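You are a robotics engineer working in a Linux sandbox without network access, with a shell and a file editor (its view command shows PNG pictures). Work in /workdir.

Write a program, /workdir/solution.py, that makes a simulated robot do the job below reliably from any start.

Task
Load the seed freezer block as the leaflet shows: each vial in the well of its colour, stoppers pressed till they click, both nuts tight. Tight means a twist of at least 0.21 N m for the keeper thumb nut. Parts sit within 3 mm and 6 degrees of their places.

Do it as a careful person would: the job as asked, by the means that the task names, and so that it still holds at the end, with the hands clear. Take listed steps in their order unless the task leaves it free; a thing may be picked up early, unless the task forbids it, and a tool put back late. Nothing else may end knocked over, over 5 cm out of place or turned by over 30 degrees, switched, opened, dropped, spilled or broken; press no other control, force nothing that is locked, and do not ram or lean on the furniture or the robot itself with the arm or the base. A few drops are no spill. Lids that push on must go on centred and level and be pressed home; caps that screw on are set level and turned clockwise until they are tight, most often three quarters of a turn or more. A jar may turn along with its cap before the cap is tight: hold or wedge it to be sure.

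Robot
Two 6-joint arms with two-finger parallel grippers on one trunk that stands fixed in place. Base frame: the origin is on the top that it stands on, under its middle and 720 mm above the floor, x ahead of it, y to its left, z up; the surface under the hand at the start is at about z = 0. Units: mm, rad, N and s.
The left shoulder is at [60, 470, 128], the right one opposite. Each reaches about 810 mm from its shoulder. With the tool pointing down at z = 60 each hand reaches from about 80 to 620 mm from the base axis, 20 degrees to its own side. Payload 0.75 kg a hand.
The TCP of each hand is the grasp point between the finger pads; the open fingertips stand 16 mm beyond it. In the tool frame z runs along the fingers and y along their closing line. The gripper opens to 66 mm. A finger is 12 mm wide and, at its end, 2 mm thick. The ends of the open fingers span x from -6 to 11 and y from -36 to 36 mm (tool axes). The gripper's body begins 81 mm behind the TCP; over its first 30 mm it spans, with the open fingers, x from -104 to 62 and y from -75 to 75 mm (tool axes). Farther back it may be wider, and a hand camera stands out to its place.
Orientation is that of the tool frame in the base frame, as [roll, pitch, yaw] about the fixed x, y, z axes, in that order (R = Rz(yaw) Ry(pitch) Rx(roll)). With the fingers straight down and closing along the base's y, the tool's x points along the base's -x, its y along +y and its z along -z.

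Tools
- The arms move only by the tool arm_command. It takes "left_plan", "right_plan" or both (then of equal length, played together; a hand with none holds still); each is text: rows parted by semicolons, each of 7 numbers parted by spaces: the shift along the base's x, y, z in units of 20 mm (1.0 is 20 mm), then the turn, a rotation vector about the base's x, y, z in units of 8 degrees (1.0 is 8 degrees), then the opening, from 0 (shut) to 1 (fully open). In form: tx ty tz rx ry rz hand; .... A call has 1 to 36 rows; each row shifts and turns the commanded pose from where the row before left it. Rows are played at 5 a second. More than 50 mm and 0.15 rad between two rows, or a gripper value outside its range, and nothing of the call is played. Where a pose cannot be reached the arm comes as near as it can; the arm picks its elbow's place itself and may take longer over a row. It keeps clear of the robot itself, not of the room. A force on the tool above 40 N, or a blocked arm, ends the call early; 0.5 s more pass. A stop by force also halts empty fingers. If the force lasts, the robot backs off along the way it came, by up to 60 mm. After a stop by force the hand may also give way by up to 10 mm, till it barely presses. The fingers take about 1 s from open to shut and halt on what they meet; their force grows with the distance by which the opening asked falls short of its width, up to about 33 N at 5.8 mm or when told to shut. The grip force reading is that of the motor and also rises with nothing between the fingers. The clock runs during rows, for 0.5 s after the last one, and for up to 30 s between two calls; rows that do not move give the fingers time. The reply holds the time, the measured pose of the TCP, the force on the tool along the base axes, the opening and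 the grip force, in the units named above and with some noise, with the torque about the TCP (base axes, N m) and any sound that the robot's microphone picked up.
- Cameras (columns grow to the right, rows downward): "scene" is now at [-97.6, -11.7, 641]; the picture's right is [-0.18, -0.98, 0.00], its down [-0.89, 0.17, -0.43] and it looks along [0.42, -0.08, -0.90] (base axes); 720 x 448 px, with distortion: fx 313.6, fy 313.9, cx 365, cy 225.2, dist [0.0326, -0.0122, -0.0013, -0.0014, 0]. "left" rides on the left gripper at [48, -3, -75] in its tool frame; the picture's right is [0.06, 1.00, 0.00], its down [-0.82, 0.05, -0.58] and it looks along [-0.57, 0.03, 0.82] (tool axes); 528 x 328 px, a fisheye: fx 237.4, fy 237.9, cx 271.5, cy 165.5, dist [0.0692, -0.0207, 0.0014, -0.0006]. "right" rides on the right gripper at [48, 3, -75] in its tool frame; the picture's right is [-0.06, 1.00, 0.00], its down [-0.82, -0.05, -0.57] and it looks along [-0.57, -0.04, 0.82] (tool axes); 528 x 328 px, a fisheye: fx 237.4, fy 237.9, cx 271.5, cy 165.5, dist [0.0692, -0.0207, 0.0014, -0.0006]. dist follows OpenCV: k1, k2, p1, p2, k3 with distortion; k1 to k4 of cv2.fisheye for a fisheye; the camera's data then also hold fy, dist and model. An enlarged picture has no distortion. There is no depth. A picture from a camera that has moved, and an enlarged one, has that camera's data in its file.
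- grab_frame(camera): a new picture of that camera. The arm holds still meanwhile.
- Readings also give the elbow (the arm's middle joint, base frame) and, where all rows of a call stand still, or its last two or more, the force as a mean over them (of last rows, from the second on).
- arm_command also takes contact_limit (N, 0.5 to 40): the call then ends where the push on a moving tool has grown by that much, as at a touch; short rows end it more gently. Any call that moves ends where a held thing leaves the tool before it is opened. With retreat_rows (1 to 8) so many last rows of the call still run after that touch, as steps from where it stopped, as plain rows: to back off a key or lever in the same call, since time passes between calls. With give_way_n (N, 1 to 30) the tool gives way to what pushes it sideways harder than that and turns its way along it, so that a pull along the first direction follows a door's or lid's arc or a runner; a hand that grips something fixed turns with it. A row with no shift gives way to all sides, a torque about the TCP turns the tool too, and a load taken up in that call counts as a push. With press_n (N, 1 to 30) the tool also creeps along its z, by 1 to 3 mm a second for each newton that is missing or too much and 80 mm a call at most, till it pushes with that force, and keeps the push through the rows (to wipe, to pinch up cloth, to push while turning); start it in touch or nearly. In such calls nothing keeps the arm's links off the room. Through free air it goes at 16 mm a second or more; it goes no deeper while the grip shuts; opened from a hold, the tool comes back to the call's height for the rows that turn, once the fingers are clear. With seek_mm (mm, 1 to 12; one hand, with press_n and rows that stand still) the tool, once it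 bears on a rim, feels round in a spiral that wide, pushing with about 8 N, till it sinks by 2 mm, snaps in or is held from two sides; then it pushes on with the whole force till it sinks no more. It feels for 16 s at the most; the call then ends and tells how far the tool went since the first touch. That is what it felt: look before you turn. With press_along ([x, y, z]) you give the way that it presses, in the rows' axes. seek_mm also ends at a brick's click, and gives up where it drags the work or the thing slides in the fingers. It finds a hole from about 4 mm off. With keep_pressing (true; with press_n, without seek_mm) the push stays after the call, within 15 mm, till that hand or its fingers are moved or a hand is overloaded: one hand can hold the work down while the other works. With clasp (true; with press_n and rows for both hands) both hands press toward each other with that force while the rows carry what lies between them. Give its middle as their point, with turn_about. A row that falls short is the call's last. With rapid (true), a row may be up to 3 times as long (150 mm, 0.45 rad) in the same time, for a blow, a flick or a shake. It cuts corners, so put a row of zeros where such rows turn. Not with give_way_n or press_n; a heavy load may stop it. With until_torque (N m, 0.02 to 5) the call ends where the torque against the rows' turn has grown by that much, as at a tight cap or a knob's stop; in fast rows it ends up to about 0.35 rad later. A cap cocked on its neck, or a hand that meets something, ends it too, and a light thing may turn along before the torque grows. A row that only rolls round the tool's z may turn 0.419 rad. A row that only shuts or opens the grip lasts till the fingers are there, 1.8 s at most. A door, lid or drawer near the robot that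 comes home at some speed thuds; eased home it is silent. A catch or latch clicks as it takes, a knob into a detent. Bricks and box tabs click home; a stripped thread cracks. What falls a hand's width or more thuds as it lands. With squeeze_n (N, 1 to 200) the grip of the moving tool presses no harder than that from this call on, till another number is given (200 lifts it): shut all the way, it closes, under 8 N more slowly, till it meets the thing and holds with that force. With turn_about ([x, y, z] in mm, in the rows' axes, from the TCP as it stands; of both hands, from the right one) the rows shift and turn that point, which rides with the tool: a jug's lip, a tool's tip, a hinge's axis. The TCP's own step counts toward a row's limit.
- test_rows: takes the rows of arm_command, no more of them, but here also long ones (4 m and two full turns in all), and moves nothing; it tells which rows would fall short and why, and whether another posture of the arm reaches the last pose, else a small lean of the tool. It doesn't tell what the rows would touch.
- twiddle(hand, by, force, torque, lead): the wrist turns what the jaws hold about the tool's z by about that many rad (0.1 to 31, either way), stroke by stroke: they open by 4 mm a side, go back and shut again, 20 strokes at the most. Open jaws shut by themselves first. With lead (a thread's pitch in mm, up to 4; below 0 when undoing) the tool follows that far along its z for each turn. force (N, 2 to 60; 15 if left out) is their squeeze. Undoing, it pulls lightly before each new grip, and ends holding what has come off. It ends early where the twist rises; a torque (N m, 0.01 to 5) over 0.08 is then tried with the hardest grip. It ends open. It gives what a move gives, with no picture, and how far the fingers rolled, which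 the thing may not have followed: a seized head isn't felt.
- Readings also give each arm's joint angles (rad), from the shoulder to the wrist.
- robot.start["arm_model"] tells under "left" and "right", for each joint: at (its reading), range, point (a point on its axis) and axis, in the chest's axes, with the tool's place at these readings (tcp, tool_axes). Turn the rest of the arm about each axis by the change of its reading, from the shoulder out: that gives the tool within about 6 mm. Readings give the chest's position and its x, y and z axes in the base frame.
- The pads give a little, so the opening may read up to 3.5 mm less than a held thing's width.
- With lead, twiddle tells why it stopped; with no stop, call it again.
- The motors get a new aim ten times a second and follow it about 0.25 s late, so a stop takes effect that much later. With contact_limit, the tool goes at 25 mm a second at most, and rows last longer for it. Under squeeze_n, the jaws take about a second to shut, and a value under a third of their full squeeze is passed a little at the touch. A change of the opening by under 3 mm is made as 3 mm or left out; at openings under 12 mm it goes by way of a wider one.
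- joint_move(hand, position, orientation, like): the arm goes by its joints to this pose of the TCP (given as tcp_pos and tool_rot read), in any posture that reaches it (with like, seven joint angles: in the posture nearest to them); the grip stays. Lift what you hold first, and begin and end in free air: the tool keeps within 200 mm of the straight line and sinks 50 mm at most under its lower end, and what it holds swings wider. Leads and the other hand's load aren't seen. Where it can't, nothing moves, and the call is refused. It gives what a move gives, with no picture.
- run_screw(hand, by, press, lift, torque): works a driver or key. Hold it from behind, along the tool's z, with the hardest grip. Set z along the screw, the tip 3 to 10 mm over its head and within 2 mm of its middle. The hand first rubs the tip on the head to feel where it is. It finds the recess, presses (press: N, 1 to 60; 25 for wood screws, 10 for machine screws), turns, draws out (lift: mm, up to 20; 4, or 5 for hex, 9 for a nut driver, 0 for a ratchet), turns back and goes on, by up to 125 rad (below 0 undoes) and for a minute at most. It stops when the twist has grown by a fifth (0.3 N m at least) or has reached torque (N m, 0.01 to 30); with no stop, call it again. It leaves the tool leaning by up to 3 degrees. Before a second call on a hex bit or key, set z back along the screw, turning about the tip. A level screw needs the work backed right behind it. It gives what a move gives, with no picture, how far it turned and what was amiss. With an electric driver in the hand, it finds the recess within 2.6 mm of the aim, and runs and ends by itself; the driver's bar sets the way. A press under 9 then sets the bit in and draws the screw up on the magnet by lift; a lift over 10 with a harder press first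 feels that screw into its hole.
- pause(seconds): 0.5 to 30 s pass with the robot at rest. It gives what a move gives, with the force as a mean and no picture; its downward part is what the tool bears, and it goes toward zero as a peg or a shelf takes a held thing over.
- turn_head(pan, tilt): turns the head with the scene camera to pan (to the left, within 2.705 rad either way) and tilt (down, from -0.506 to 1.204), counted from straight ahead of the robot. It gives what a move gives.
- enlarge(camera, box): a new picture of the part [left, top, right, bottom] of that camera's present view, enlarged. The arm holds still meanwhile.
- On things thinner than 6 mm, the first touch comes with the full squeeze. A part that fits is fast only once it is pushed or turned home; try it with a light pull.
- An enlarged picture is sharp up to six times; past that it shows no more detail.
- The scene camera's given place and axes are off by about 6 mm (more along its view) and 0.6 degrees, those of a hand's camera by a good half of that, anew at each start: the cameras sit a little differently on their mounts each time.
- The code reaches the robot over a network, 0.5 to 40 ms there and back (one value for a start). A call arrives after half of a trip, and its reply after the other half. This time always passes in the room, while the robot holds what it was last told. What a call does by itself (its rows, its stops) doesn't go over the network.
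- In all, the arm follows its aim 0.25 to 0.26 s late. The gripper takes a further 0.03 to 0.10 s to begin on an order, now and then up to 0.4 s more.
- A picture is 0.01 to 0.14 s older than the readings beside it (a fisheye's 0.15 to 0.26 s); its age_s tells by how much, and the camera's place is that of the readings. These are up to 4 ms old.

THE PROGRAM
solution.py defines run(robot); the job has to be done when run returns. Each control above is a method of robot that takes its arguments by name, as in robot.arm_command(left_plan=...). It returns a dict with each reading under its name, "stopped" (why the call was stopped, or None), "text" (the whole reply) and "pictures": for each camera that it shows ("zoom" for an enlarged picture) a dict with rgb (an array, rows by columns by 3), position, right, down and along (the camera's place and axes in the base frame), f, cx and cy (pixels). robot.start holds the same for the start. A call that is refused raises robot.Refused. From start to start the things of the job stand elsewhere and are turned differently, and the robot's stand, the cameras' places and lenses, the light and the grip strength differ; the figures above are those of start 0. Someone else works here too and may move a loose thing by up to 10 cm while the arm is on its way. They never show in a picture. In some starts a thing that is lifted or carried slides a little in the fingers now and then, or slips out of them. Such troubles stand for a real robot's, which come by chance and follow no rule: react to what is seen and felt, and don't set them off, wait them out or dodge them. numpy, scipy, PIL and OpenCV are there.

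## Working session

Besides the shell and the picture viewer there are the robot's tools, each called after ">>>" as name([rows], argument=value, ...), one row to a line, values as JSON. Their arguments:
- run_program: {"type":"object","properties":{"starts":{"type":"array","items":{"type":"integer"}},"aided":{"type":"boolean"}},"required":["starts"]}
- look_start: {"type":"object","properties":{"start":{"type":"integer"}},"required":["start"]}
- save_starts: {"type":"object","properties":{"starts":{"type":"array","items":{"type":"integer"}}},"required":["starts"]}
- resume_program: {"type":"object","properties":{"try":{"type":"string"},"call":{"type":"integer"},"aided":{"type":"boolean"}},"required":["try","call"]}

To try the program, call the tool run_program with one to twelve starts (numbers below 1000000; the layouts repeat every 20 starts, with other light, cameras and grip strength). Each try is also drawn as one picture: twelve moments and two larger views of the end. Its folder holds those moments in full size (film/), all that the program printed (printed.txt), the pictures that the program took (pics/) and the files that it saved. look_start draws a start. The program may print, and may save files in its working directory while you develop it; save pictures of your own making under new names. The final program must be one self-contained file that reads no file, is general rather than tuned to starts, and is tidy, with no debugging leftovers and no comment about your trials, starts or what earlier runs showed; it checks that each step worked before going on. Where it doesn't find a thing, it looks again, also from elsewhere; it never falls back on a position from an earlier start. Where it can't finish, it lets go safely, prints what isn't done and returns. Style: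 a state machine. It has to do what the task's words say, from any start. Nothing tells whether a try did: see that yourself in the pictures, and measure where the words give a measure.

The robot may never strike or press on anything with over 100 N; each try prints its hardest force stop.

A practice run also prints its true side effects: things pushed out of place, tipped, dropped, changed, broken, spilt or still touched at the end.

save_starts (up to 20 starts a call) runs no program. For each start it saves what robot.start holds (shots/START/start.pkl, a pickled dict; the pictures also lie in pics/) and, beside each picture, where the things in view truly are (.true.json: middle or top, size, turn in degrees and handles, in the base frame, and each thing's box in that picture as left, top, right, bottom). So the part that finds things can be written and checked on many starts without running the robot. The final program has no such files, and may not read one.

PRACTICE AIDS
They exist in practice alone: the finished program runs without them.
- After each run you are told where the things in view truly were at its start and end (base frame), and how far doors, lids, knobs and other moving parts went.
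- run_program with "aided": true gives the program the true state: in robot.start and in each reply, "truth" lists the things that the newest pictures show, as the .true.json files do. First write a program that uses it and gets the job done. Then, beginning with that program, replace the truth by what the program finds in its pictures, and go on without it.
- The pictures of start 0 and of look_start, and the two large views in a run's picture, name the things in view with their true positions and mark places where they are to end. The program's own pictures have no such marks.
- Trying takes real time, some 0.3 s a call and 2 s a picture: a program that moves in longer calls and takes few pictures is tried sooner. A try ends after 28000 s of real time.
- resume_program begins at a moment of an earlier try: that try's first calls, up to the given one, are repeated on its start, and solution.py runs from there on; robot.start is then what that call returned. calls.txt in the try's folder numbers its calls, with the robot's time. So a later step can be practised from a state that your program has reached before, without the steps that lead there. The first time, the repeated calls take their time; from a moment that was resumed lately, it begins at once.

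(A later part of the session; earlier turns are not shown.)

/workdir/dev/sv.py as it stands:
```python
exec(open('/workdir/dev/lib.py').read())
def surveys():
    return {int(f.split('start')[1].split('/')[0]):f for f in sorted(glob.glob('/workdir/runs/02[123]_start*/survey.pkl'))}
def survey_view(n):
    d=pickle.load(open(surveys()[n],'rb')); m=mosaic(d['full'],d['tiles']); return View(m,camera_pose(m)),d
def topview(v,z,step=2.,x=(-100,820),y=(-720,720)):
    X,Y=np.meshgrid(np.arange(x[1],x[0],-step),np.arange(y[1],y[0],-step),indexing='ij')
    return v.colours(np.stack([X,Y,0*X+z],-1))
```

```bash
cd /workdir; grep -n -B8 -A12 "regrip the" runs/041_start82/dbg.txt | cut -c1-220 | head -80
```

```text
223-[315]   load stopper chg [-0.02  0.06 -0.02  0.77  0.44] grip pt [0.26 0.11 8.2 ] lean 0.6 z 88.8 0.71 124 w 23.1
224-[316]   settled [ 0.02  0.02 -0.77] q [-0.75  0.88  0.77 -0.07  1.48 -0.08]
225-[317]   push -0.5 3 miss [-0.09  0.99 -4.37] load [444.79  93.82  64.37] F [20.1, -18.9, 2.3] tq 0.02 q6 -0.08 
226-[318]   push -1.5 1 miss [ 1.04 -0.07 -0.34] load [446.14  92.56  62.41] F [15.2, -15.2, 11.4] tq 0.02 q6 -0.08 
227-[319]   load stopper chg [ 4.57  0.1   3.18  0.35 -3.05] grip pt [-3.63  0.11  5.13] lean 3.7 z 65.6 0.71 125 w 23.9
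228-[319] == release the purple vial's stopper t=398 cpu 27 real 408
229-[321] == check the purple vial's stopper t=401 cpu 27 real 410
230-[322]   find stopper off [ 0.85 -0.59  2.15 -0.  ] at [444.21  93.45  66.65] 0.90 157 truth [445.  93.  75.] 0 
231:[322] == regrip the purple vial's stopper t=401 cpu 27 real 411
232-[324]   find stopper off [ 0.03  0.23 -0.51  0.  ] at [444.15  93.23  66.14] 0.93 163 truth [445.  93.  75.] 0 
233-[326]   settled [-0.7  -0.03 -0.64] q [-0.75  0.78  0.99 -0.07  1.23  0.05]
234-[327]   find stopper off [ 0.08 -0.31 -0.88  0.  ] at [444.11  93.54  65.26] 0.96 156 truth [445.  93.  75.] 0 
235-[328] == press the purple vial's stopper t=406 cpu 28 real 417
236-[329]   press 6 F [7.8, -6.8, 15.4] at [443.16  93.2   65.19] 
237-[330]   press 10 F [10.7, -11.7, 24.5] at [443.24  93.72  63.79] snap
238-[331]   push 0.0 1 miss [-0.   0.1  0.3] load [443.25  93.8   64.09] F [4.0, -5.5, 7.1] tq 0.01 q6 0.06 snap
239-[331] == release the purple vial's stopper t=410 cpu 28 real 421
240-[333] == check the purple vial's stopper t=412 cpu 28 real 423
241-[334]   find stopper off [ 1.06 -0.67  0.76  0.  ] at [444.01  93.55  65.26] 0.89 157 truth [445.  93.  74.] 0 
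242-[334] == choose the orange vial's stopper t=412 cpu 28 real 424
243-[334]   plan left 4.0 tilt 0.42 [461.39 -29.54   9.64] 
--
500-[674]   stud [-0.33 -0.51 -0.16] 0.94 99
501-[676]   load nut chg [ 0.05  0.01 -0.04  0.02 -0.03] grip pt [1.28 0.16 8.94] lean 0.4 z 102.7 0.99 137 w 26.9
502-[681]   settled [1.37 0.02 1.78] q [-0.69  0.73  0.98  0.01  1.15 -0.17]
503-[682]   push -0.5 4 miss [ 0.47  0.09 -1.15] load [491.07 112.15  95.85] F [6.5, -5.8, 9.0] tq -0.03 q6 -0.17 
504-[683]   push -1.5 1 miss [0.53 0.11 2.  ] load [491.27 112.13  95.72] F [6.7, -5.1, 17.7] tq 0.04 q6 -0.17 
505-[684]   load nut chg [-0.07 -0.01  0.05 -0.04  0.3 ] grip pt [1.28 0.16 8.89] lean 0.1 z 95.8 0.99 138 w 26.9
506-[684] == turn_nut the first nut t=822 cpu 49 real 902
507-[685]   push -1.0 12 miss [-0.92 -0.   -0.15] load [490.2  112.17  95.36] F [-27.8, 16.1, -1.8] tq 0.01 q6 1.57 
508:[685] == regrip the first nut t=825 cpu 49 real 909
509-[689]   find nut off [-0.65  0.16  0.19  0.  ] at [490.66 112.65  95.55] 0.99 137  
510-[695]   settled [-0.5   0.16 -1.03] q [-0.76  0.84  0.81  0.2   1.36 -1.04]
511-[696]   find nut off [0.04 0.23 0.28 0.  ] at [490.84 112.5   95.84] 1.00 139  
512-[697] == turn_nut the first nut t=841 cpu 50 real 921
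513-[698]   push -1.0 18 miss [-0.19  0.78 -0.54] load [490.43 113.6   94.92] F [-26.2, 14.6, -3.1] tq 0.01 q6 1.56 
514:[698] == regrip the first nut t=847 cpu 50 real 932
515-[702]   find nut off [-0.5   0.19 -0.08 -0.  ] at [490.84 113.95  94.85] 0.99 136  
516-[705]   settled [0.32 0.05 0.9 ] q [-0.76  0.84  0.81  0.2   1.36 -1.04]
517-[706]   find nut off [ 0.11  0.4   0.47 -0.  ] at [491.13 113.66  95.32] 1.00 139  
518-[707] == turn_nut the first nut t=860 cpu 50 real 942
519-[708]   push -1.0 18 miss [-0.85 -0.07 -0.36] load [490.3  113.58  94.58] F [-26.4, 15.2, 0.4] tq 0.04 q6 1.56 
520:[708] == regrip the first nut t=868 cpu 50 real 960
521-[712]   find nut off [-0.58  0.36  0.08 -0.  ] at [490.9  113.9   94.66] 0.99 137  
522-[715]   settled [-0.65 -0.16  0.39] q [-0.75  0.83  0.82  0.19  1.35 -1.03]
523-[716]   find nut off [-0.06 -0.12  0.18 -0.  ] at [490.83 114.02  94.84] 1.00 139  
524-[717] == turn_nut the first nut t=882 cpu 51 real 970
525-[718]   push -1.0 18 miss [-0.5   0.   -0.32] load [490.45 113.89  94.14] F [-24.4, 15.2, -3.8] tq 0.03 q6 1.57 
526:[718] == regrip the first nut t=887 cpu 51 real 981
527-[722]   find nut off [-0.15  0.07  0.06 -0.  ] at [490.59 113.98  94.2 ] 0.98 136  
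528-[724]   settled [-0.12  0.24  1.09] q [-0.75  0.83  0.82  0.2   1.35 -1.03]
529-[725]   find nut off [-0.24  0.55  0.21  0.  ] at [491.19 113.92  94.41] 0.98 135  
530-[726] == turn_nut the first nut t=900 cpu 51 real 991
531-[727]   push -1.0 18 miss [-1.02 -0.29 -0.35] load [490.44 113.42  93.69] F [-22.9, 13.0, 0.8] tq -0.02 q6 1.57 
532:[727] == regrip the first nut t=906 cpu 51 real 1003
533-[731]   find nut off [-0.97  0.28  0.26 -0.  ] at [491.16 114.12  93.95] 0.98 136  
534-[733]   settled [-0.76  0.51 -0.44] q [-0.75  0.84  0.82  0.2   1.36 -1.03]
535-[734]   find nut off [ 0.28 -0.24  0.16 -0.  ] at [490.81 113.99  94.11] 1.00 139  
536-[735] == turn_nut the first nut t=919 cpu 52 real 1014
537-[736]   push -1.0 18 miss [-0.37 -0.04 -0.35] load [490.33 114.03  93.39] F [-25.9, 14.8, -0.4] tq -0.07 q6 1.57 
538:[736] == regrip the first nut t=923 cpu 52 real 1024
539-[740]   find nut off [-0.63  0.59  0.17  0.  ] at [491.16 114.28  93.56] 0.97 134  
540-[742]   settled [ 0.19  0.32 -0.81] q [-0.75  0.84  0.82  0.19  1.34 -1.03]
541-[743]   find nut off [ 0.1  -0.   -0.64  0.  ] at [491.11 114.2   92.92] 1.00 138  
542-[744] == turn_nut the first nut t=936 cpu 52 real 1036
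543-[745]   push -1.0 18 miss [-0.54  0.45 -0.19] load [490.77 114.52  92.35] F [-24.8, 14.6, -4.0] tq -0.07 q6 1.57 
544:[745] == regrip the first nut t=941 cpu 52 real 1048
545-[749]   find nut off [ 0.2   0.24  0.71 -0.  ] at [490.87 114.22  93.06] 0.98 136  
546-[754]   settled [ 0.18 -0.63  0.44] q [-0.75  0.84  0.82  0.2   1.35 -1.03]
547-[755]   find nut off [-0.03  0.18  0.28  0.  ] at [491.04 114.16  93.35] 0.99 138  
548-[756] == turn_nut the first nut t=956 cpu 52 real 1061
549-[757]   push -1.0 18 miss [-0.62  0.01 -0.11] load [490.56 114.02  92.87] F [-22.3, 11.9, 0.1] tq 0.06 q6 1.59 
550:[757] == regrip the first nut t=960 cpu 52 real 1070
551-[761]   find nut off [-0.34  0.31 -0.07  0.  ] at [491.   114.16  92.8 ] 0.99 136  
552-[763]   settled [-0.24 -0.12  0.62] q [-0.75  0.84  0.82  0.19  1.35 -1.02]
553-[764]   find nut off [-0.1  -0.07  0.13 -0.  ] at [490.99 114.28  92.93] 1.00 139  
554-[765] == turn_nut the first nut t=973 cpu 53 real 1081
555-[766]   push -1.0 18 miss [-0.42  0.14 -0.06] load [490.48 114.28  92.51] F [-20.3, 10.9, -5.7] tq 0.00 q6 1.58 
556:[766] == regrip the first nut t=978 cpu 53 real 1091
557-[770]   find nut off [-0.78  0.2  -0.06 -0.  ] at [491.05 114.85  92.44] 0.99 137  
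```

```bash
cd /workdir && cat dev/trace.py dev/hooks.py | head -170; (time python3 dev/t5.py) 2>&1 | tail -30
```

```text
# ---- tracing of the state machine (development only)
STATES="get_ready calibrate search choose sight_studs approach grasp carry set_down insert press press_tips turn_nut regrip tighten release check recover give_up finish".split()
import traceback as _tb
_KEEP=[True]
def _truth(name,near):
    L=[t for t in (_SPY[0].truth or []) if name in t['name']]
    if not L: return None
    t=min(L,key=lambda t:np.linalg.norm(np.array(t['centre'][:2])-near[:2])); return np.array(t['centre']),t['yaw'],t['tilt']
def _small(view):
    ok,b=cv2.imencode('.jpg',np.clip(view.rgb,0,255).astype(np.uint8),[1,93]); return b
def keep(name,view,**k):
    if hasattr(view,'tool'): k.update(tool=view.tool,width=view.width,solids=[dict(s.__dict__) for s in view.solids])
    _pickle.dump(dict(f=view.f,centre=view.centre,camera=view.camera,jpg=_small(view),covered=cv2.imencode('.png',view.covered)[1],**k),open('v_%04d_%s.pkl'%(_SPY[0].n,name),'wb'))
_LAST={}
def _wrap(cls,name,after):
    f=getattr(cls,name)
    def g(s,*a,**k):
        _LAST.pop('fit',None); pre=_LAST['pre']=dict(held=getattr(s,'held',None))
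        try: r=f(s,*a,**k)
        except Trouble: after(s,'TROUBLE',pre,*a,**k); raise
        after(s,r,pre,*a,**k); return r
    setattr(cls,name,g)
_bf=best_fit
def best_fit(view,outline,guesses,*a,**k):
    f=_bf(view,outline,guesses,*a,**k); _LAST['fit']=(view,f,guesses); return f
def _a_find(s,r,pre,part,reach,rises=0):
    v,f,where=_LAST['fit']; t=_truth(part.kind,f.pose[:3,3])
    dbg('  find',part.name,'off',pv(inverse(where)@f.pose)[[0,1,2,5]],'at',f.pose[:3,3],'%.2f'%f.share,f.count,'' if t is None else 'truth %s %s'%(t[0],t[2]),'NONE' if r is None else '')
    keep('find',v,where=where,fit=f.pose,kind=part.name)
def _a_load(s,r,pre):
    if 'fit' not in _LAST: return
    v,f,where=_LAST['fit']; H=inverse(s.tool())@f.pose
    dbg('  load',s.part.kind,'chg',pv(inverse(pre['held'])@H)[:5],'grip pt',carry(H,GRIPS[s.part.kind].height*UP),'lean %.1f'%np.degrees(lean_of(f.pose)),'z %.1f'%f.pose[2,3],'%.2f'%f.share,f.count,'w',s.read('grip_width'))
    keep('load',v,where=where,fit=f.pose,kind=s.part.name)
def _a_block(s,r,pre,outline,reach,spread):
    v,f,where=_LAST['fit']; dbg('  block',s.side,reach,pv(inverse(s.world.block)@f.pose),'%.2f'%f.share,f.count)
    keep('block',v,where=where,fit=f.pose,kind='rings' if outline is rings_outline else 'block')
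def _a_stud(s,r,pre,stud):
    if 'fit' not in _LAST: return
    v,f,where=_LAST['fit']; dbg('  stud',pv(inverse(where)@f.pose)[:3],'%.2f'%f.share,f.count); keep('stud',v,where=where,fit=f.pose,kind='stud')
_wrap(Hand,'find_stud',_a_stud)
def _a_settle(s,r,pre,goal,sideways=0,upright=0,point=(0,0,0),tries=0): dbg('  settled',carry(s.tool(),point)-carry(goal,point),'q',s.motors())
def _a_press(s,r,pre,tool,force): dbg('  press',force,'F',s.read('wrist_force'),'at',(s.load() if s.part else s.tool())[:3,3],s.sounds)
_wrap(Hand,'find',_a_find); _wrap(Hand,'sight_load',_a_load); _wrap(Hand,'sight_block',_a_block); _wrap(Hand,'settle',_a_settle); _wrap(Hand,'press',_a_press)
_fl=Hand.follow
def _follow(s,tools,push=None,**k):
    r=_fl(s,tools,push,**k)
    if push is not None: dbg('  push',np.array(push)[2],len(tools),'miss',s.tool()[:3,3]-tools[-1][:3,3],'load',s.load()[:3,3] if s.part else '','F',s.read('wrist_force'),'tq %.2f q6 %.2f'%(s.motor_torques()[5],s.motors()[5]),s.sounds)
    return r
Hand.follow=_follow
_up=World.update
def _update(w,scan):
    old=list(w.loose); was={id(p):p.pose for p in old}; _up(w,scan); out=[]
    for p in w.loose:
        if id(p) in was and apart(was[id(p)],p.pose)<4: continue
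        t=_truth(p.kind,p.middle)
        out.append('%s%s%s%s'%(p.name,p.middle[:2].round(),' d%.0f'%apart(was[id(p)],p.pose) if id(p) in was else ' NEW','' if t is None else ' e%.0f'%np.linalg.norm(t[0][:2]-p.middle[:2])))
    gone=['%s%s'%(o.name,o.middle[:2].round()) for o in old if o not in w.loose]
    dbg('  scan',len(old),'->',len(w.loose),'; '.join(out) if old else {k:sum(p.kind==k for p in w.loose) for k in HEIGHTS},'GONE' if gone else '',*gone)
    keep('scan',scan.view,marks=[carry(p.pose,part_points(p.kind)) for p in w.loose],world=(w.places,[(p.kind,p.pose,p.colour) for p in old],[(p.kind,p.pose,p.colour) for p in w.seated]),window=scan.window)
World.update=_update
def _state(name):
    f=getattr(Job,name)
    def g(s,*a):
        if not a:
            s.state=name
            if name in('choose','recover','regrip','insert','grasp'): checkpoint(name,s)
            dbg('==',name,s.steps[0].words if s.steps else '','t=%.0f'%_SPY[0].t,'cpu %.0f'%_time.process_time(),'real %.0f'%(_time.time()-_T0))
            if globals().get('_STOP') and _STOP(s,name): raise SystemExit
        try: r=f(s,*a)
        except Trouble as e: dbg('TROUBLE',e); raise
        if name=='choose' and r in('approach','sight_studs'): p=s.plan; dbg('  plan',p.hand.side,'%.1f'%p.cost,'tilt %.2f'%np.arctan2(p.grip[0,2],-p.grip[2,2]),p.part.middle,'' if p.spot is None else 'SPOT %s'%p.spot[:2,3])
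        return r
    setattr(Job,name,g)
import inspect as _inspect, re as _re
for _n in STATES: 
    if hasattr(Job,_n): _state(_n)
_T0=_time.time()
def run(robot):
    robot=Spy(robot)
    try:
        if _STATE:
            job=restore(); st=job.state
            _first=Job.get_ready; Job.get_ready=lambda s:(setattr(Job,'get_ready',_first),st)[1]
            job.run()
        else: Job(robot).run()
    except SystemExit: pass
    except Exception: dbg(_tb.format_exc()); print(_tb.format_exc()[-600:])
    save_log(robot)
# ---- development only
import pickle as _pickle, time as _time, base64 as _b64, zlib as _zlib, io as _io
np.set_printoptions(precision=2, suppress=True, linewidth=170)
_LOG=[]; _SPY=[None]; _STATE=None
def dbg(*a):
    with open('dbg.txt','a') as f: print('[%d]'%(_SPY[0].n if _SPY[0] else 0),*a,file=f)
class Spy:
    def __init__(s,r): s._r=r; s.start=r.start; s.Refused=r.Refused; s.n=0; s.truth=r.start.get('truth'); s.t=0; _SPY[0]=s
    def __getattr__(s,name):
        fn=getattr(s._r,name)
        def call(**k):
            r=fn(**k); s.n+=1
            if r.get('truth'): s.truth=r['truth']
            s.t=r.get('t',s.t)
            _LOG.append((s.n,name,k,{a:v for a,v in r.items() if a!='pictures'}))
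            if r.get('stopped'): dbg('STOPPED',name,r['stopped'])
            return r
        return call
class _P(_pickle.Pickler):
    def persistent_id(s,o):
        if isinstance(o,Spy): return 'robot'
        if isinstance(o,type) and o.__name__ in globals() and globals()[o.__name__] is o and o.__module__==Spy.__module__: return 'class '+o.__name__
    def reducer_override(s,o):
        if type(o).__module__==Spy.__module__ and not isinstance(o,(type,Spy)) and hasattr(o,'__dict__') and not callable(o): return (_new,(type(o).__name__,),o.__dict__)
        return NotImplemented
def _new(name): return object.__new__(globals()[name])
class _P(_pickle.Pickler):
    def persistent_id(s,o):
        if isinstance(o,Spy): return 'robot'
        if o is _new: return 'new'
        if isinstance(o,np.ndarray) and o.ndim==3 and o.size>100000: return ('img',o.shape)
    def reducer_override(s,o):
        if type(o).__name__ in globals() and globals()[type(o).__name__] is type(o) and type(o).__module__==Spy.__module__: return (_new,(type(o).__name__,),o.__dict__)
        return NotImplemented
class _U(_pickle.Unpickler):
    def persistent_load(s,i): return _SPY[0] if i=='robot' else _new if i=='new' else np.zeros(i[1],np.uint8)
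def checkpoint(name,obj):
    with open('ck_%s_%d.pkl'%(name,_SPY[0].n),'wb') as f: _P(f).dump((_SPY[0].n,obj))
def restore():
    n,obj=_U(_io.BytesIO(_zlib.decompress(_b64.b64decode(_STATE)))).load(); _SPY[0].n=n; return obj
def save_log(r):
    _pickle.dump(_LOG,open('calls.pkl','wb')); _pickle.dump(r.start,open('start.pkl','wb'))
def pv(T): return pose_vector(T)*[1,1,1,57.3,57.3,57.3]
def lean_of(m): return np.arccos(np.clip(m[2,2],-1,1))
0 2.8s blk 1.00 [(array([361., 186.]), np.float64(89.7)), (array([633., -44.]), np.float64(3.8))] [1, 7, 1, 7, 2] err 2.5 miss []
1 3.0s blk 0.95 [(array([261., 284.]), np.float64(89.8)), (array([519.,  56.]), np.float64(-2.9))] [1, 7, 1, 7, 2] err 2.8 miss []
2 2.6s blk 0.99 [(array([359., 336.]), np.float64(90.1)), (array([622.,   6.]), np.float64(-0.5))] [1, 7, 1, 7, 2] err 1.5 miss []
3 2.9s blk 1.00 [(array([309., 233.]), np.float64(90.3)), (array([584., -36.]), np.float64(-3.1))] [1, 7, 1, 7, 2] err 2.3 miss []
4 2.8s blk 0.98 [(array([360., 283.]), np.float64(89.9)), (array([613.,  59.]), np.float64(0.3))] [1, 7, 1, 7, 2] err 1.5 miss []
5 2.6s blk 1.00 [(array([363., 237.]), np.float64(89.6)), (array([626., -24.]), np.float64(3.1))] [1, 7, 1, 7, 2] err 3.5 miss []
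6 2.7s blk 1.00 [(array([359., 236.]), np.float64(90.2)), (array([607.,  30.]), np.float64(5.6))] [1, 7, 1, 7, 2] err 3.8 miss []
7 2.6s blk 1.00 [(array([359., 253.]), np.float64(90.7)), (array([618., -36.]), np.float64(5.7))] [1, 7, 1, 7, 2] err 1.7 miss []
8 2.6s blk 1.00 [(array([360., 237.]), np.float64(90.0)), (array([635., -82.]), np.float64(-0.7))] [1, 7, 1, 7, 2] err 1.4 miss []
9 2.7s blk 1.00 [(array([359., 386.]), np.float64(90.0)), (array([635., 204.]), np.float64(1.3))] [1, 7, 1, 7, 2] err 1.0 miss []
30 2.8s blk 1.00 [(array([260., 186.]), np.float64(89.8)), (array([530., -77.]), np.float64(0.4))] [1, 7, 1, 7, 2] err 1.8 miss []
31 2.7s blk 1.00 [(array([436., 228.]), np.float64(100.0)), (array([594., -17.]), np.float64(1.8))] [1, 7, 1, 7, 2] err 0.9 miss []
32 2.6s blk 1.00 [(array([360., 233.]), np.float64(90.1)), (array([610.,  37.]), np.float64(-1.5))] [1, 7, 1, 7, 2] err 1.4 miss []
33 2.8s blk 1.00 [(array([311., 283.]), np.float64(90.0)), (array([573.,  87.]), np.float64(4.0))] [1, 7, 1, 7, 2] err 1.6 miss []
34 2.7s blk 0.99 [(array([309., 283.]), np.float64(90.1)), (array([587.,  90.]), np.float64(0.4))] [1, 7, 1, 7, 2] err 2.2 miss []
35 3.2s blk 0.98 [(array([308., 284.]), np.float64(90.3)), (array([589.,  26.]), np.float64(-0.8))] [1, 7, 1, 7, 2] err 3.6 miss []
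36 3.2s blk 0.92 [(array([311., 236.]), np.float64(89.7)), (array([554.,  87.]), np.float64(4.5))] [1, 7, 1, 7, 2] err 3.6 miss []
37 2.8s blk 1.00 [(array([311., 336.]), np.float64(89.8)), (array([590.,  28.]), np.float64(-1.2))] [1, 7, 1, 7, 2] err 2.1 miss []
38 2.8s blk 1.00 [(array([258., 293.]), np.float64(90.4)), (array([537., -23.]), np.float64(-0.9))] [1, 7, 1, 7, 2] err 4.2 miss []
39 2.7s blk 1.00 [(array([310., 383.]), np.float64(90.0)), (array([595., 107.]), np.float64(-1.0))] [1, 7, 1, 7, 2] err 1.1 miss []

real	0m56.259s
user	0m56.540s
sys	0m0.560s
```

```bash
cd /workdir && cat src/00_head.py src/70_hand.py
```

```text
"""Loads the seed freezer block in the order of its leaflet.

The scene camera finds the things. Each arm calibrates itself on the coloured
rings of the block, and its hand camera then guides every grasp and every fit.
A state machine (class Job) moves one part at a time and checks it in place.

Units are mm, rad, N and s. A pose is a 4 x 4 matrix in the base frame.
"""
from contextlib import contextmanager, suppress
from copy import copy
from dataclasses import dataclass
from functools import partial
from itertools import islice

import cv2
import numpy as np
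from scipy import ndimage
from scipy.spatial.transform import Rotation

# ---------------------------------------------------------------- the parts

BLOCK_HALF = np.array([127.0, 58.0])
BLOCK_TOP = 30.0
WELL_FLOOR = 10.0
RING_RADIUS = 19.5
# In the order of the leaflet; the white well takes the cartridge.
WELLS = {"purple": (-69, 24), "orange": (-23, 24), "pink": (23, 24), "white": (69, 24),
         "red": (-69, -24), "blue": (-23, -24), "yellow": (23, -24), "green": (69, -24)}
COLOURS = [colour for colour in WELLS if colour != "white"]
STUDS = ((-112.0, 0.0), (112.0, 0.0))
STUD_SHOULDER = 84.5
STUD_TOP = 99.5
VIAL_HEIGHT = 62.0
LABEL_SPAN = (19.4, 55.4)
PLATE_HALF = np.array([127.0, 39.0])
PLATE_THICKNESS = 5.0
NUT_SEATED = STUD_SHOULDER + PLATE_THICKNESS
HANDLE_HALF = np.array([35.0, 7.0])
RACK_HALF = np.array([87.0, 50.0])
RACK_TOP = 20.0
RACK_FLOOR = 6.0
LEAFLET_HALF = np.array([212.0, 155.0])
LEAFLET_LEAN = 0.28

# Round parts as stacks of cylinders: (radius, lower end, upper end).
SHAPES = {"vial": ((12.0, 0.0, VIAL_HEIGHT),),
          "cartridge": ((12.0, 0.0, 72.5),),
          "stopper": ((8.8, 0.0, 8.9), (12.7, 8.9, 19.0)),
          "nut": ((8.0, 0.0, 5.0), (14.0, 5.0, 15.0))}
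CAPS = ("stopper", "nut")       # which look alike from afar
HEIGHTS = {"plate": 23.0, **{kind: shape[-1][2] for kind, shape in SHAPES.items()}}


@dataclass(frozen=True, eq=False)
class Step:
    """A part and its seat on the block."""
    kind: str
    colour: str
    place: tuple        # in the block's axes
    height: float       # of the part's underside when it has been set in
    entry: float        # the height at which it begins to go in
    words: str

    @property
    def name(self):
        return f"{self.colour} {self.kind}" if self.colour else self.kind

    @property
    def seat(self):
        return pose((*self.place, self.height))

    @property
    def home(self):
        """The part's pose in the end; a nut has then run down its stud."""
        return pose((*self.place, NUT_SEATED if self.kind == "nut" else self.height))


STEPS = [*(Step("vial", colour, well, WELL_FLOOR, BLOCK_TOP, f"the {colour} vial") if colour in COLOURS
           else Step("cartridge", None, well, WELL_FLOOR, BLOCK_TOP, "the cartridge")
           for colour, well in WELLS.items()),
         *(Step("stopper", None, WELLS[colour], 64.5, WELL_FLOOR + VIAL_HEIGHT, f"the {colour} vial's stopper")
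           for colour in COLOURS),
         Step("plate", None, (0, 0), STUD_SHOULDER, STUD_TOP, "the keeper plate"),
         Step("nut", None, STUDS[0], 94.7, STUD_TOP, "the first nut"),
         Step("nut", None, STUDS[1], 94.7, STUD_TOP, "the second nut")]

# Colours as the logarithms of red and of blue against green, in a light that gives the table this colour.
TABLE_COLOUR = np.array([76.0, 100.0, 90.0])
GREY = np.array([0.03, -0.06])
TINTS = {"purple": (0.34, 0.46), "orange": (0.61, -0.9), "pink": (0.47, 0.06), "red": (1.06, -0.18),
         "blue": (-0.35, 0.38), "yellow": (0.21, -1.3), "green": (-0.37, -0.65)}
WOOD = (0.24, -0.5)

UP = np.array([0.0, 0.0, 1.0])


class Trouble(Exception):
    """A step went wrong in a way that a fresh look and a new attempt may mend."""


# ---------------------------------------------------------------- geometry

def turn(vector):
    """Rotation matrices from rotation vectors."""
    return Rotation.from_rotvec(vector).as_matrix()


def turn_vector(matrix):
    return Rotation.from_matrix(matrix).as_rotvec()


def about(axis, angle):
    """Rotation matrices about the x (0), y (1) or z (2) axis, for any array of angles."""
    angle = np.asarray(angle, float)
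    i, j = (axis + 1) % 3, (axis + 2) % 3
    matrix = np.zeros(angle.shape + (3, 3))
    matrix[..., axis, axis] = 1
    matrix[..., i, i] = matrix[..., j, j] = np.cos(angle)
    matrix[..., j, i] = np.sin(angle)
    matrix[..., i, j] = -np.sin(angle)
    return matrix


def pose(position=(0, 0, 0), rotation=np.eye(3)):
    position, rotation = np.asarray(position, float), np.asarray(rotation, float)
    matrix = np.zeros(np.broadcast_shapes(position.shape[:-1], rotation.shape[:-2]) + (4, 4))
    matrix[..., :3, :3] = rotation
    matrix[..., :3, 3] = position
    matrix[..., 3, 3] = 1
    return matrix


def flat_pose(x, y, yaw=0.0, z=0.0):
    return pose((x, y, z), about(2, yaw))


def small_pose(six):
    """The pose of a shift followed by a rotation vector."""
    return pose(six[..., :3], turn(six[..., 3:]))


def pose_vector(matrix):
    return np.concatenate([matrix[..., :3, 3], turn_vector(matrix[..., :3, :3])], -1)


def inverse(matrix):
    return np.linalg.inv(matrix)


def carry(matrix, points):
    """Points of a body in the frame that its pose is given in."""
    return np.asarray(points, float) @ np.swapaxes(matrix[..., :3, :3], -1, -2) + (
        matrix[..., None, :3, 3] if matrix.ndim > 2 else matrix[:3, 3])


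def shifted(matrix, shift):
    return pose(matrix[..., :3, 3] + shift, matrix[..., :3, :3])


def unit(vectors):
    return vectors / (np.linalg.norm(vectors, axis=-1, keepdims=True) + 1e-12)


def yaw_of(matrix):
    return np.arctan2(matrix[1, 0], matrix[0, 0])


def levelled(where):
    return flat_pose(where[0, 3], where[1, 3], yaw_of(where), where[2, 3])


def apart(one, other):
    """How far two poses are apart, seen from above."""
    return np.linalg.norm((one - other)[:2, 3])


def tool_rotation(yaw, tilt):
    """Fingers down, then tilted about their closing line to point along the heading yaw."""
    return about(2, yaw) @ about(1, np.pi - np.asarray(tilt, float))


def line(start, end, step=10.0):
    """Poses along the straight way from one pose (left out) to another."""
    shift = end[:3, 3] - start[:3, 3]
    spin = turn_vector(end[:3, :3] @ start[:3, :3].T)
    count = max(1, int(np.ceil(max(np.linalg.norm(shift), 200 * np.linalg.norm(spin)) / step)))
    share = np.arange(1, count + 1)[:, None] / count
    return pose(start[:3, 3] + share * shift, turn(share * spin) @ start[:3, :3])


# ---------------------------------------------------------------- the hands

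def between_pads(where):
    """The pose (tool axes) that flat pads give to a part near it; the part's y is their closing line."""
    across, up = np.array([0.0, 1.0, 0.0]), unit(where[:3, 2] * [1, 0, 1])
    return pose(where[:3, 3] * [1, 0, 1], np.column_stack([np.cross(across, up), across, up]))


class Hand(Arm):
    """An arm that finds its way among the things, and sees and holds parts."""

    def __init__(self, robot, side):
        super().__init__(robot, side)
        self.world = None
        self.part = None        # what it holds
        self.held = None        # the pose of that in the tool's axes
        self.block = None       # the block's pose as this hand saw it last

    def load(self):
        return self.tool() @ self.held

    def aim_at(self, target):
        """The tool pose that has the held part at a pose, turned about its axis as it is now."""
        yaw = yaw_of(inverse(target) @ self.load())
        if self.part.kind == "plate":
            yaw = np.pi * np.round(yaw / np.pi)
        return target @ flat_pose(0, 0, yaw) @ inverse(self.held)

    def cheapest(self, tools, costs):
        """Of some poses, the best for the hand as it stands."""
        if costs.min() > TOO_COSTLY:
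            raise Trouble(f"the {self.side} hand has no room")
        return tools[np.argmin(costs + 0.1 * np.abs(self.kin.joints(tools)[:, 5] - self.motors()[5]))]

    # motion

    def travel(self, goal):
        load = carry(self.held, part_points(self.part.kind)) if self.part else np.zeros((0, 3))
        tools = route(self, goal, self.opening, self.world.solids(), load)
        if tools is None:
            raise Trouble(f"the {self.side} arm finds no free way")
        self.go(tools)

    def go_above(self, tool, rise):
        """Goes up or down over a pose, slowly where it is near."""
        ends = np.sqrt(np.maximum([self.tool()[2, 3] - tool[2, 3], rise], 0) + 4)
        rises = np.linspace(*ends, int(abs(ends[1] - ends[0]) / 1.1) + 2)[1:] ** 2 - 4
        self.go(raised(self, tool, rises))

    def lift(self):
        tool = self.tool()
        lowest = carry(self.load(), part_points(self.part.kind))[:, 2].min() if self.part else tool[2, 3] - 20
        if lowest < CARRY_HEIGHT - 8:
            self.go_above(tool, CARRY_HEIGHT - lowest)

    def park(self):
        rest = pose(self.kin.shoulder + [230, 0, 100], tool_rotation(0, 0))
        if apart(self.tool(), rest) > 20:
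            self.lift()
            self.travel(rest)

    # holding

    def grips(self, kind):
        """Whether the fingers are shut on something of a part's width."""
        return self.opening == 0 and abs(self.read("grip_width") - GRIPS[kind].width) < 3

    def holds_well(self):
        x, _, z = carry(self.held, GRIPS[self.part.kind].height * UP)
        return abs(x - 2.5) < 5 and 2 < z < 13.5

    def shut_on(self, part):
        self.open_to(0, 2)
        if not self.grips(part.kind):
            raise Trouble(f"the fingers have missed the {part.name}")
        self.part, self.held = part, between_pads(inverse(self.tool()) @ part.pose)

    def let_go(self):
        if self.part:
            self.part.pose = levelled(self.load())
        self.open_to(GRIPS[self.part.kind].opening if self.part else max(self.opening, 40), 2)
        self.part = self.held = None

    def bring_over(self, target):
        """Carries the held part to above a pose. Returns the tool's pose at that."""
        self.lift()
        goal = self.cheapest(*ways_to_put(self, self.part, target, inverse(self.held), self.world))
        self.travel(raised(self, goal, CARRY_HEIGHT - target[2, 3]))
        self.sight_load()
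        return goal

    def bear_down(self, target):
        """Lowers the held part till it rests at a pose."""
        for force in (1.5, 3.5, 6):
            self.move(self.aim_at(shifted(target, -UP)), 3, push=-force * UP)
            if self.load()[2, 3] < target[2, 3] + 1.3:
                break

    def set_down(self, spot):
        """Puts the held part on the table, as far as the fingertips leave room for that."""
        part, tips = self.part, carry(self.aim_at(spot), finger_points(0))[:, 2].min()
        self.go_above(self.aim_at(spot), 8 - min(tips, 0))
        self.bear_down(shifted(spot, max(-1.5, 2 - tips) * UP))
        self.let_go()
        part.pose[2, 3] = 0
        self.world.loose.append(part)
        self.lift()

    def put_aside(self):
        """Sets the held part down on the nearest free spot."""
        here, part = self.load()[:3, 3], self.part
        spots = free_spots(part, self.world, lambda places: np.linalg.norm(places - here, axis=1))
        for spot in islice(spots, 60):
            if ways_to_put(self, part, spot, inverse(self.held), self.world)[1].min() < 6:
                self.bring_over(spot)
                return self.set_down(spot)
        raise Trouble(f"there is no free spot for the {part.name}")

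    # sight

    def scan(self, place, reach):
        """Looks for loose parts around a place."""
        view = self.look(place * [1, 1, 0] + box_hull((reach, reach), 0, 70))
        self.world.update(Scan(view, self.world, place, reach))

    def find(self, part, reach, rises=(0,)):
        """Where exactly a part stands that is expected at its pose, or so much higher; None if it isn't there."""
        points = carry(part.pose, part_points(part.kind))
        view = self.look(np.vstack([points + shift for shift in box_hull((reach + 6, reach + 6), -3, 6 + max(rises))]),
                         self.world.solids(without=[part]))
        spread = [reach, reach, 1.5, 0.005, 0.005, 0.04 if part.kind == "plate" else 0.001]
        fit = best_fit(view, OUTLINES[part.name], part.pose, reach, spread, variants=pose(np.outer(rises, UP)))
        loose_cap = part.kind in CAPS and part.pose[2, 3] < BLOCK_TOP
        if loose_cap and kind_of_cap(view, Part(part.kind, fit.pose)) != part.kind:
            return None
        return levelled(fit.pose) if fit.share > 0.45 and fit.count > 30 else None

    def sight_load(self):
        """Measures how the part lies between the fingers, in which it may have slid and turned."""
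        kind, where = self.part.kind, self.tool() @ between_pads(self.held)
        if not self.grips(kind):
            raise Trouble(f"the {self.part.name} has slipped out of the fingers")
        points = carry(where, part_points(kind))
        view = self.look(np.vstack([points + shift for shift in box_hull((12, 12), -12, 12)]), self.world.solids())
        pivot, plane = pose(GRIPS[kind].height * UP), self.tool()[:3, [0, 2]].T
        spread = [0.6 + 0.05 * GRIPS[kind].height, 0.8, 3, 0.015, 0.05, 0.015 if kind == "plate" else 0.001]
        for reach, turns, least in ((5, (0, -0.06, 0.06), 0.55), (12, np.linspace(-0.3, 0.3, 7), 0.45)):
            variants = pivot @ pose(rotation=about(1, turns)) @ inverse(pivot)
            fit = best_fit(view, OUTLINES[self.part.name], where, reach, spread, plane, variants)
            if fit.share > least:
                self.held = inverse(self.tool()) @ fit.pose
                return
        raise Trouble(f"the {self.part.name} isn't seen in the hand")

    def sight_block(self, outline, reach, spread):
        block = self.world.block
        solids = self.world.solids(without=["block"]) + (solids_of(self.part.kind, self.load()) if self.part else [])
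        view = self.look(carry(block, box_hull(BLOCK_HALF + reach, BLOCK_TOP, BLOCK_TOP + 20)), solids)
        return view, best_fit(view, outline, block, reach, spread)

    def find_block(self):
        """Measures the block's pose from where the hand is."""
        for reach in (4, 25):
            _, fit = self.sight_block(block_outline, reach, [reach, reach, 0.6, 0.004, 0.004, 0.004 * reach])
            if fit.share > 0.55 and fit.count > 40:
                self.block = fit.pose
                self.world.places["block"] = flat_pose(*fit.pose[:2, 3], yaw_of(fit.pose))
                return
        raise Trouble("the block isn't where it was")

    def find_stud(self, stud):
        """Tells the block's place by a stud, as the plate hides the rings. The held nut is moved out of the view."""
        tool, where = self.tool(), self.world.block @ flat_pose(*stud)
        eye, nut, away = (tool @ self.mount)[:3, 3], carry(self.load(), 5 * UP), unit(tool[:3, 0] * [-1, -1, 0])
        shadow = eye + (nut - eye) * (eye[2] - STUD_TOP) / (eye[2] - nut[2])
        self.move(raised(self, shifted(tool, max(0, 28 - (shadow - where[:3, 3]) @ away) * away), 0))
        view = self.look(carry(where, box_hull((24, 24), STUD_SHOULDER, STUD_TOP)), solids_of("nut", self.load()))
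        fit = best_fit(view, stud_outline, where, 12, [12, 12, 0.5, 0.001, 0.001, 0.001])
        if fit.share < 0.55:
            raise Trouble("the stud isn't where it was")
        self.world.drag_block(stud, fit.pose)
        self.block = self.world.block
```

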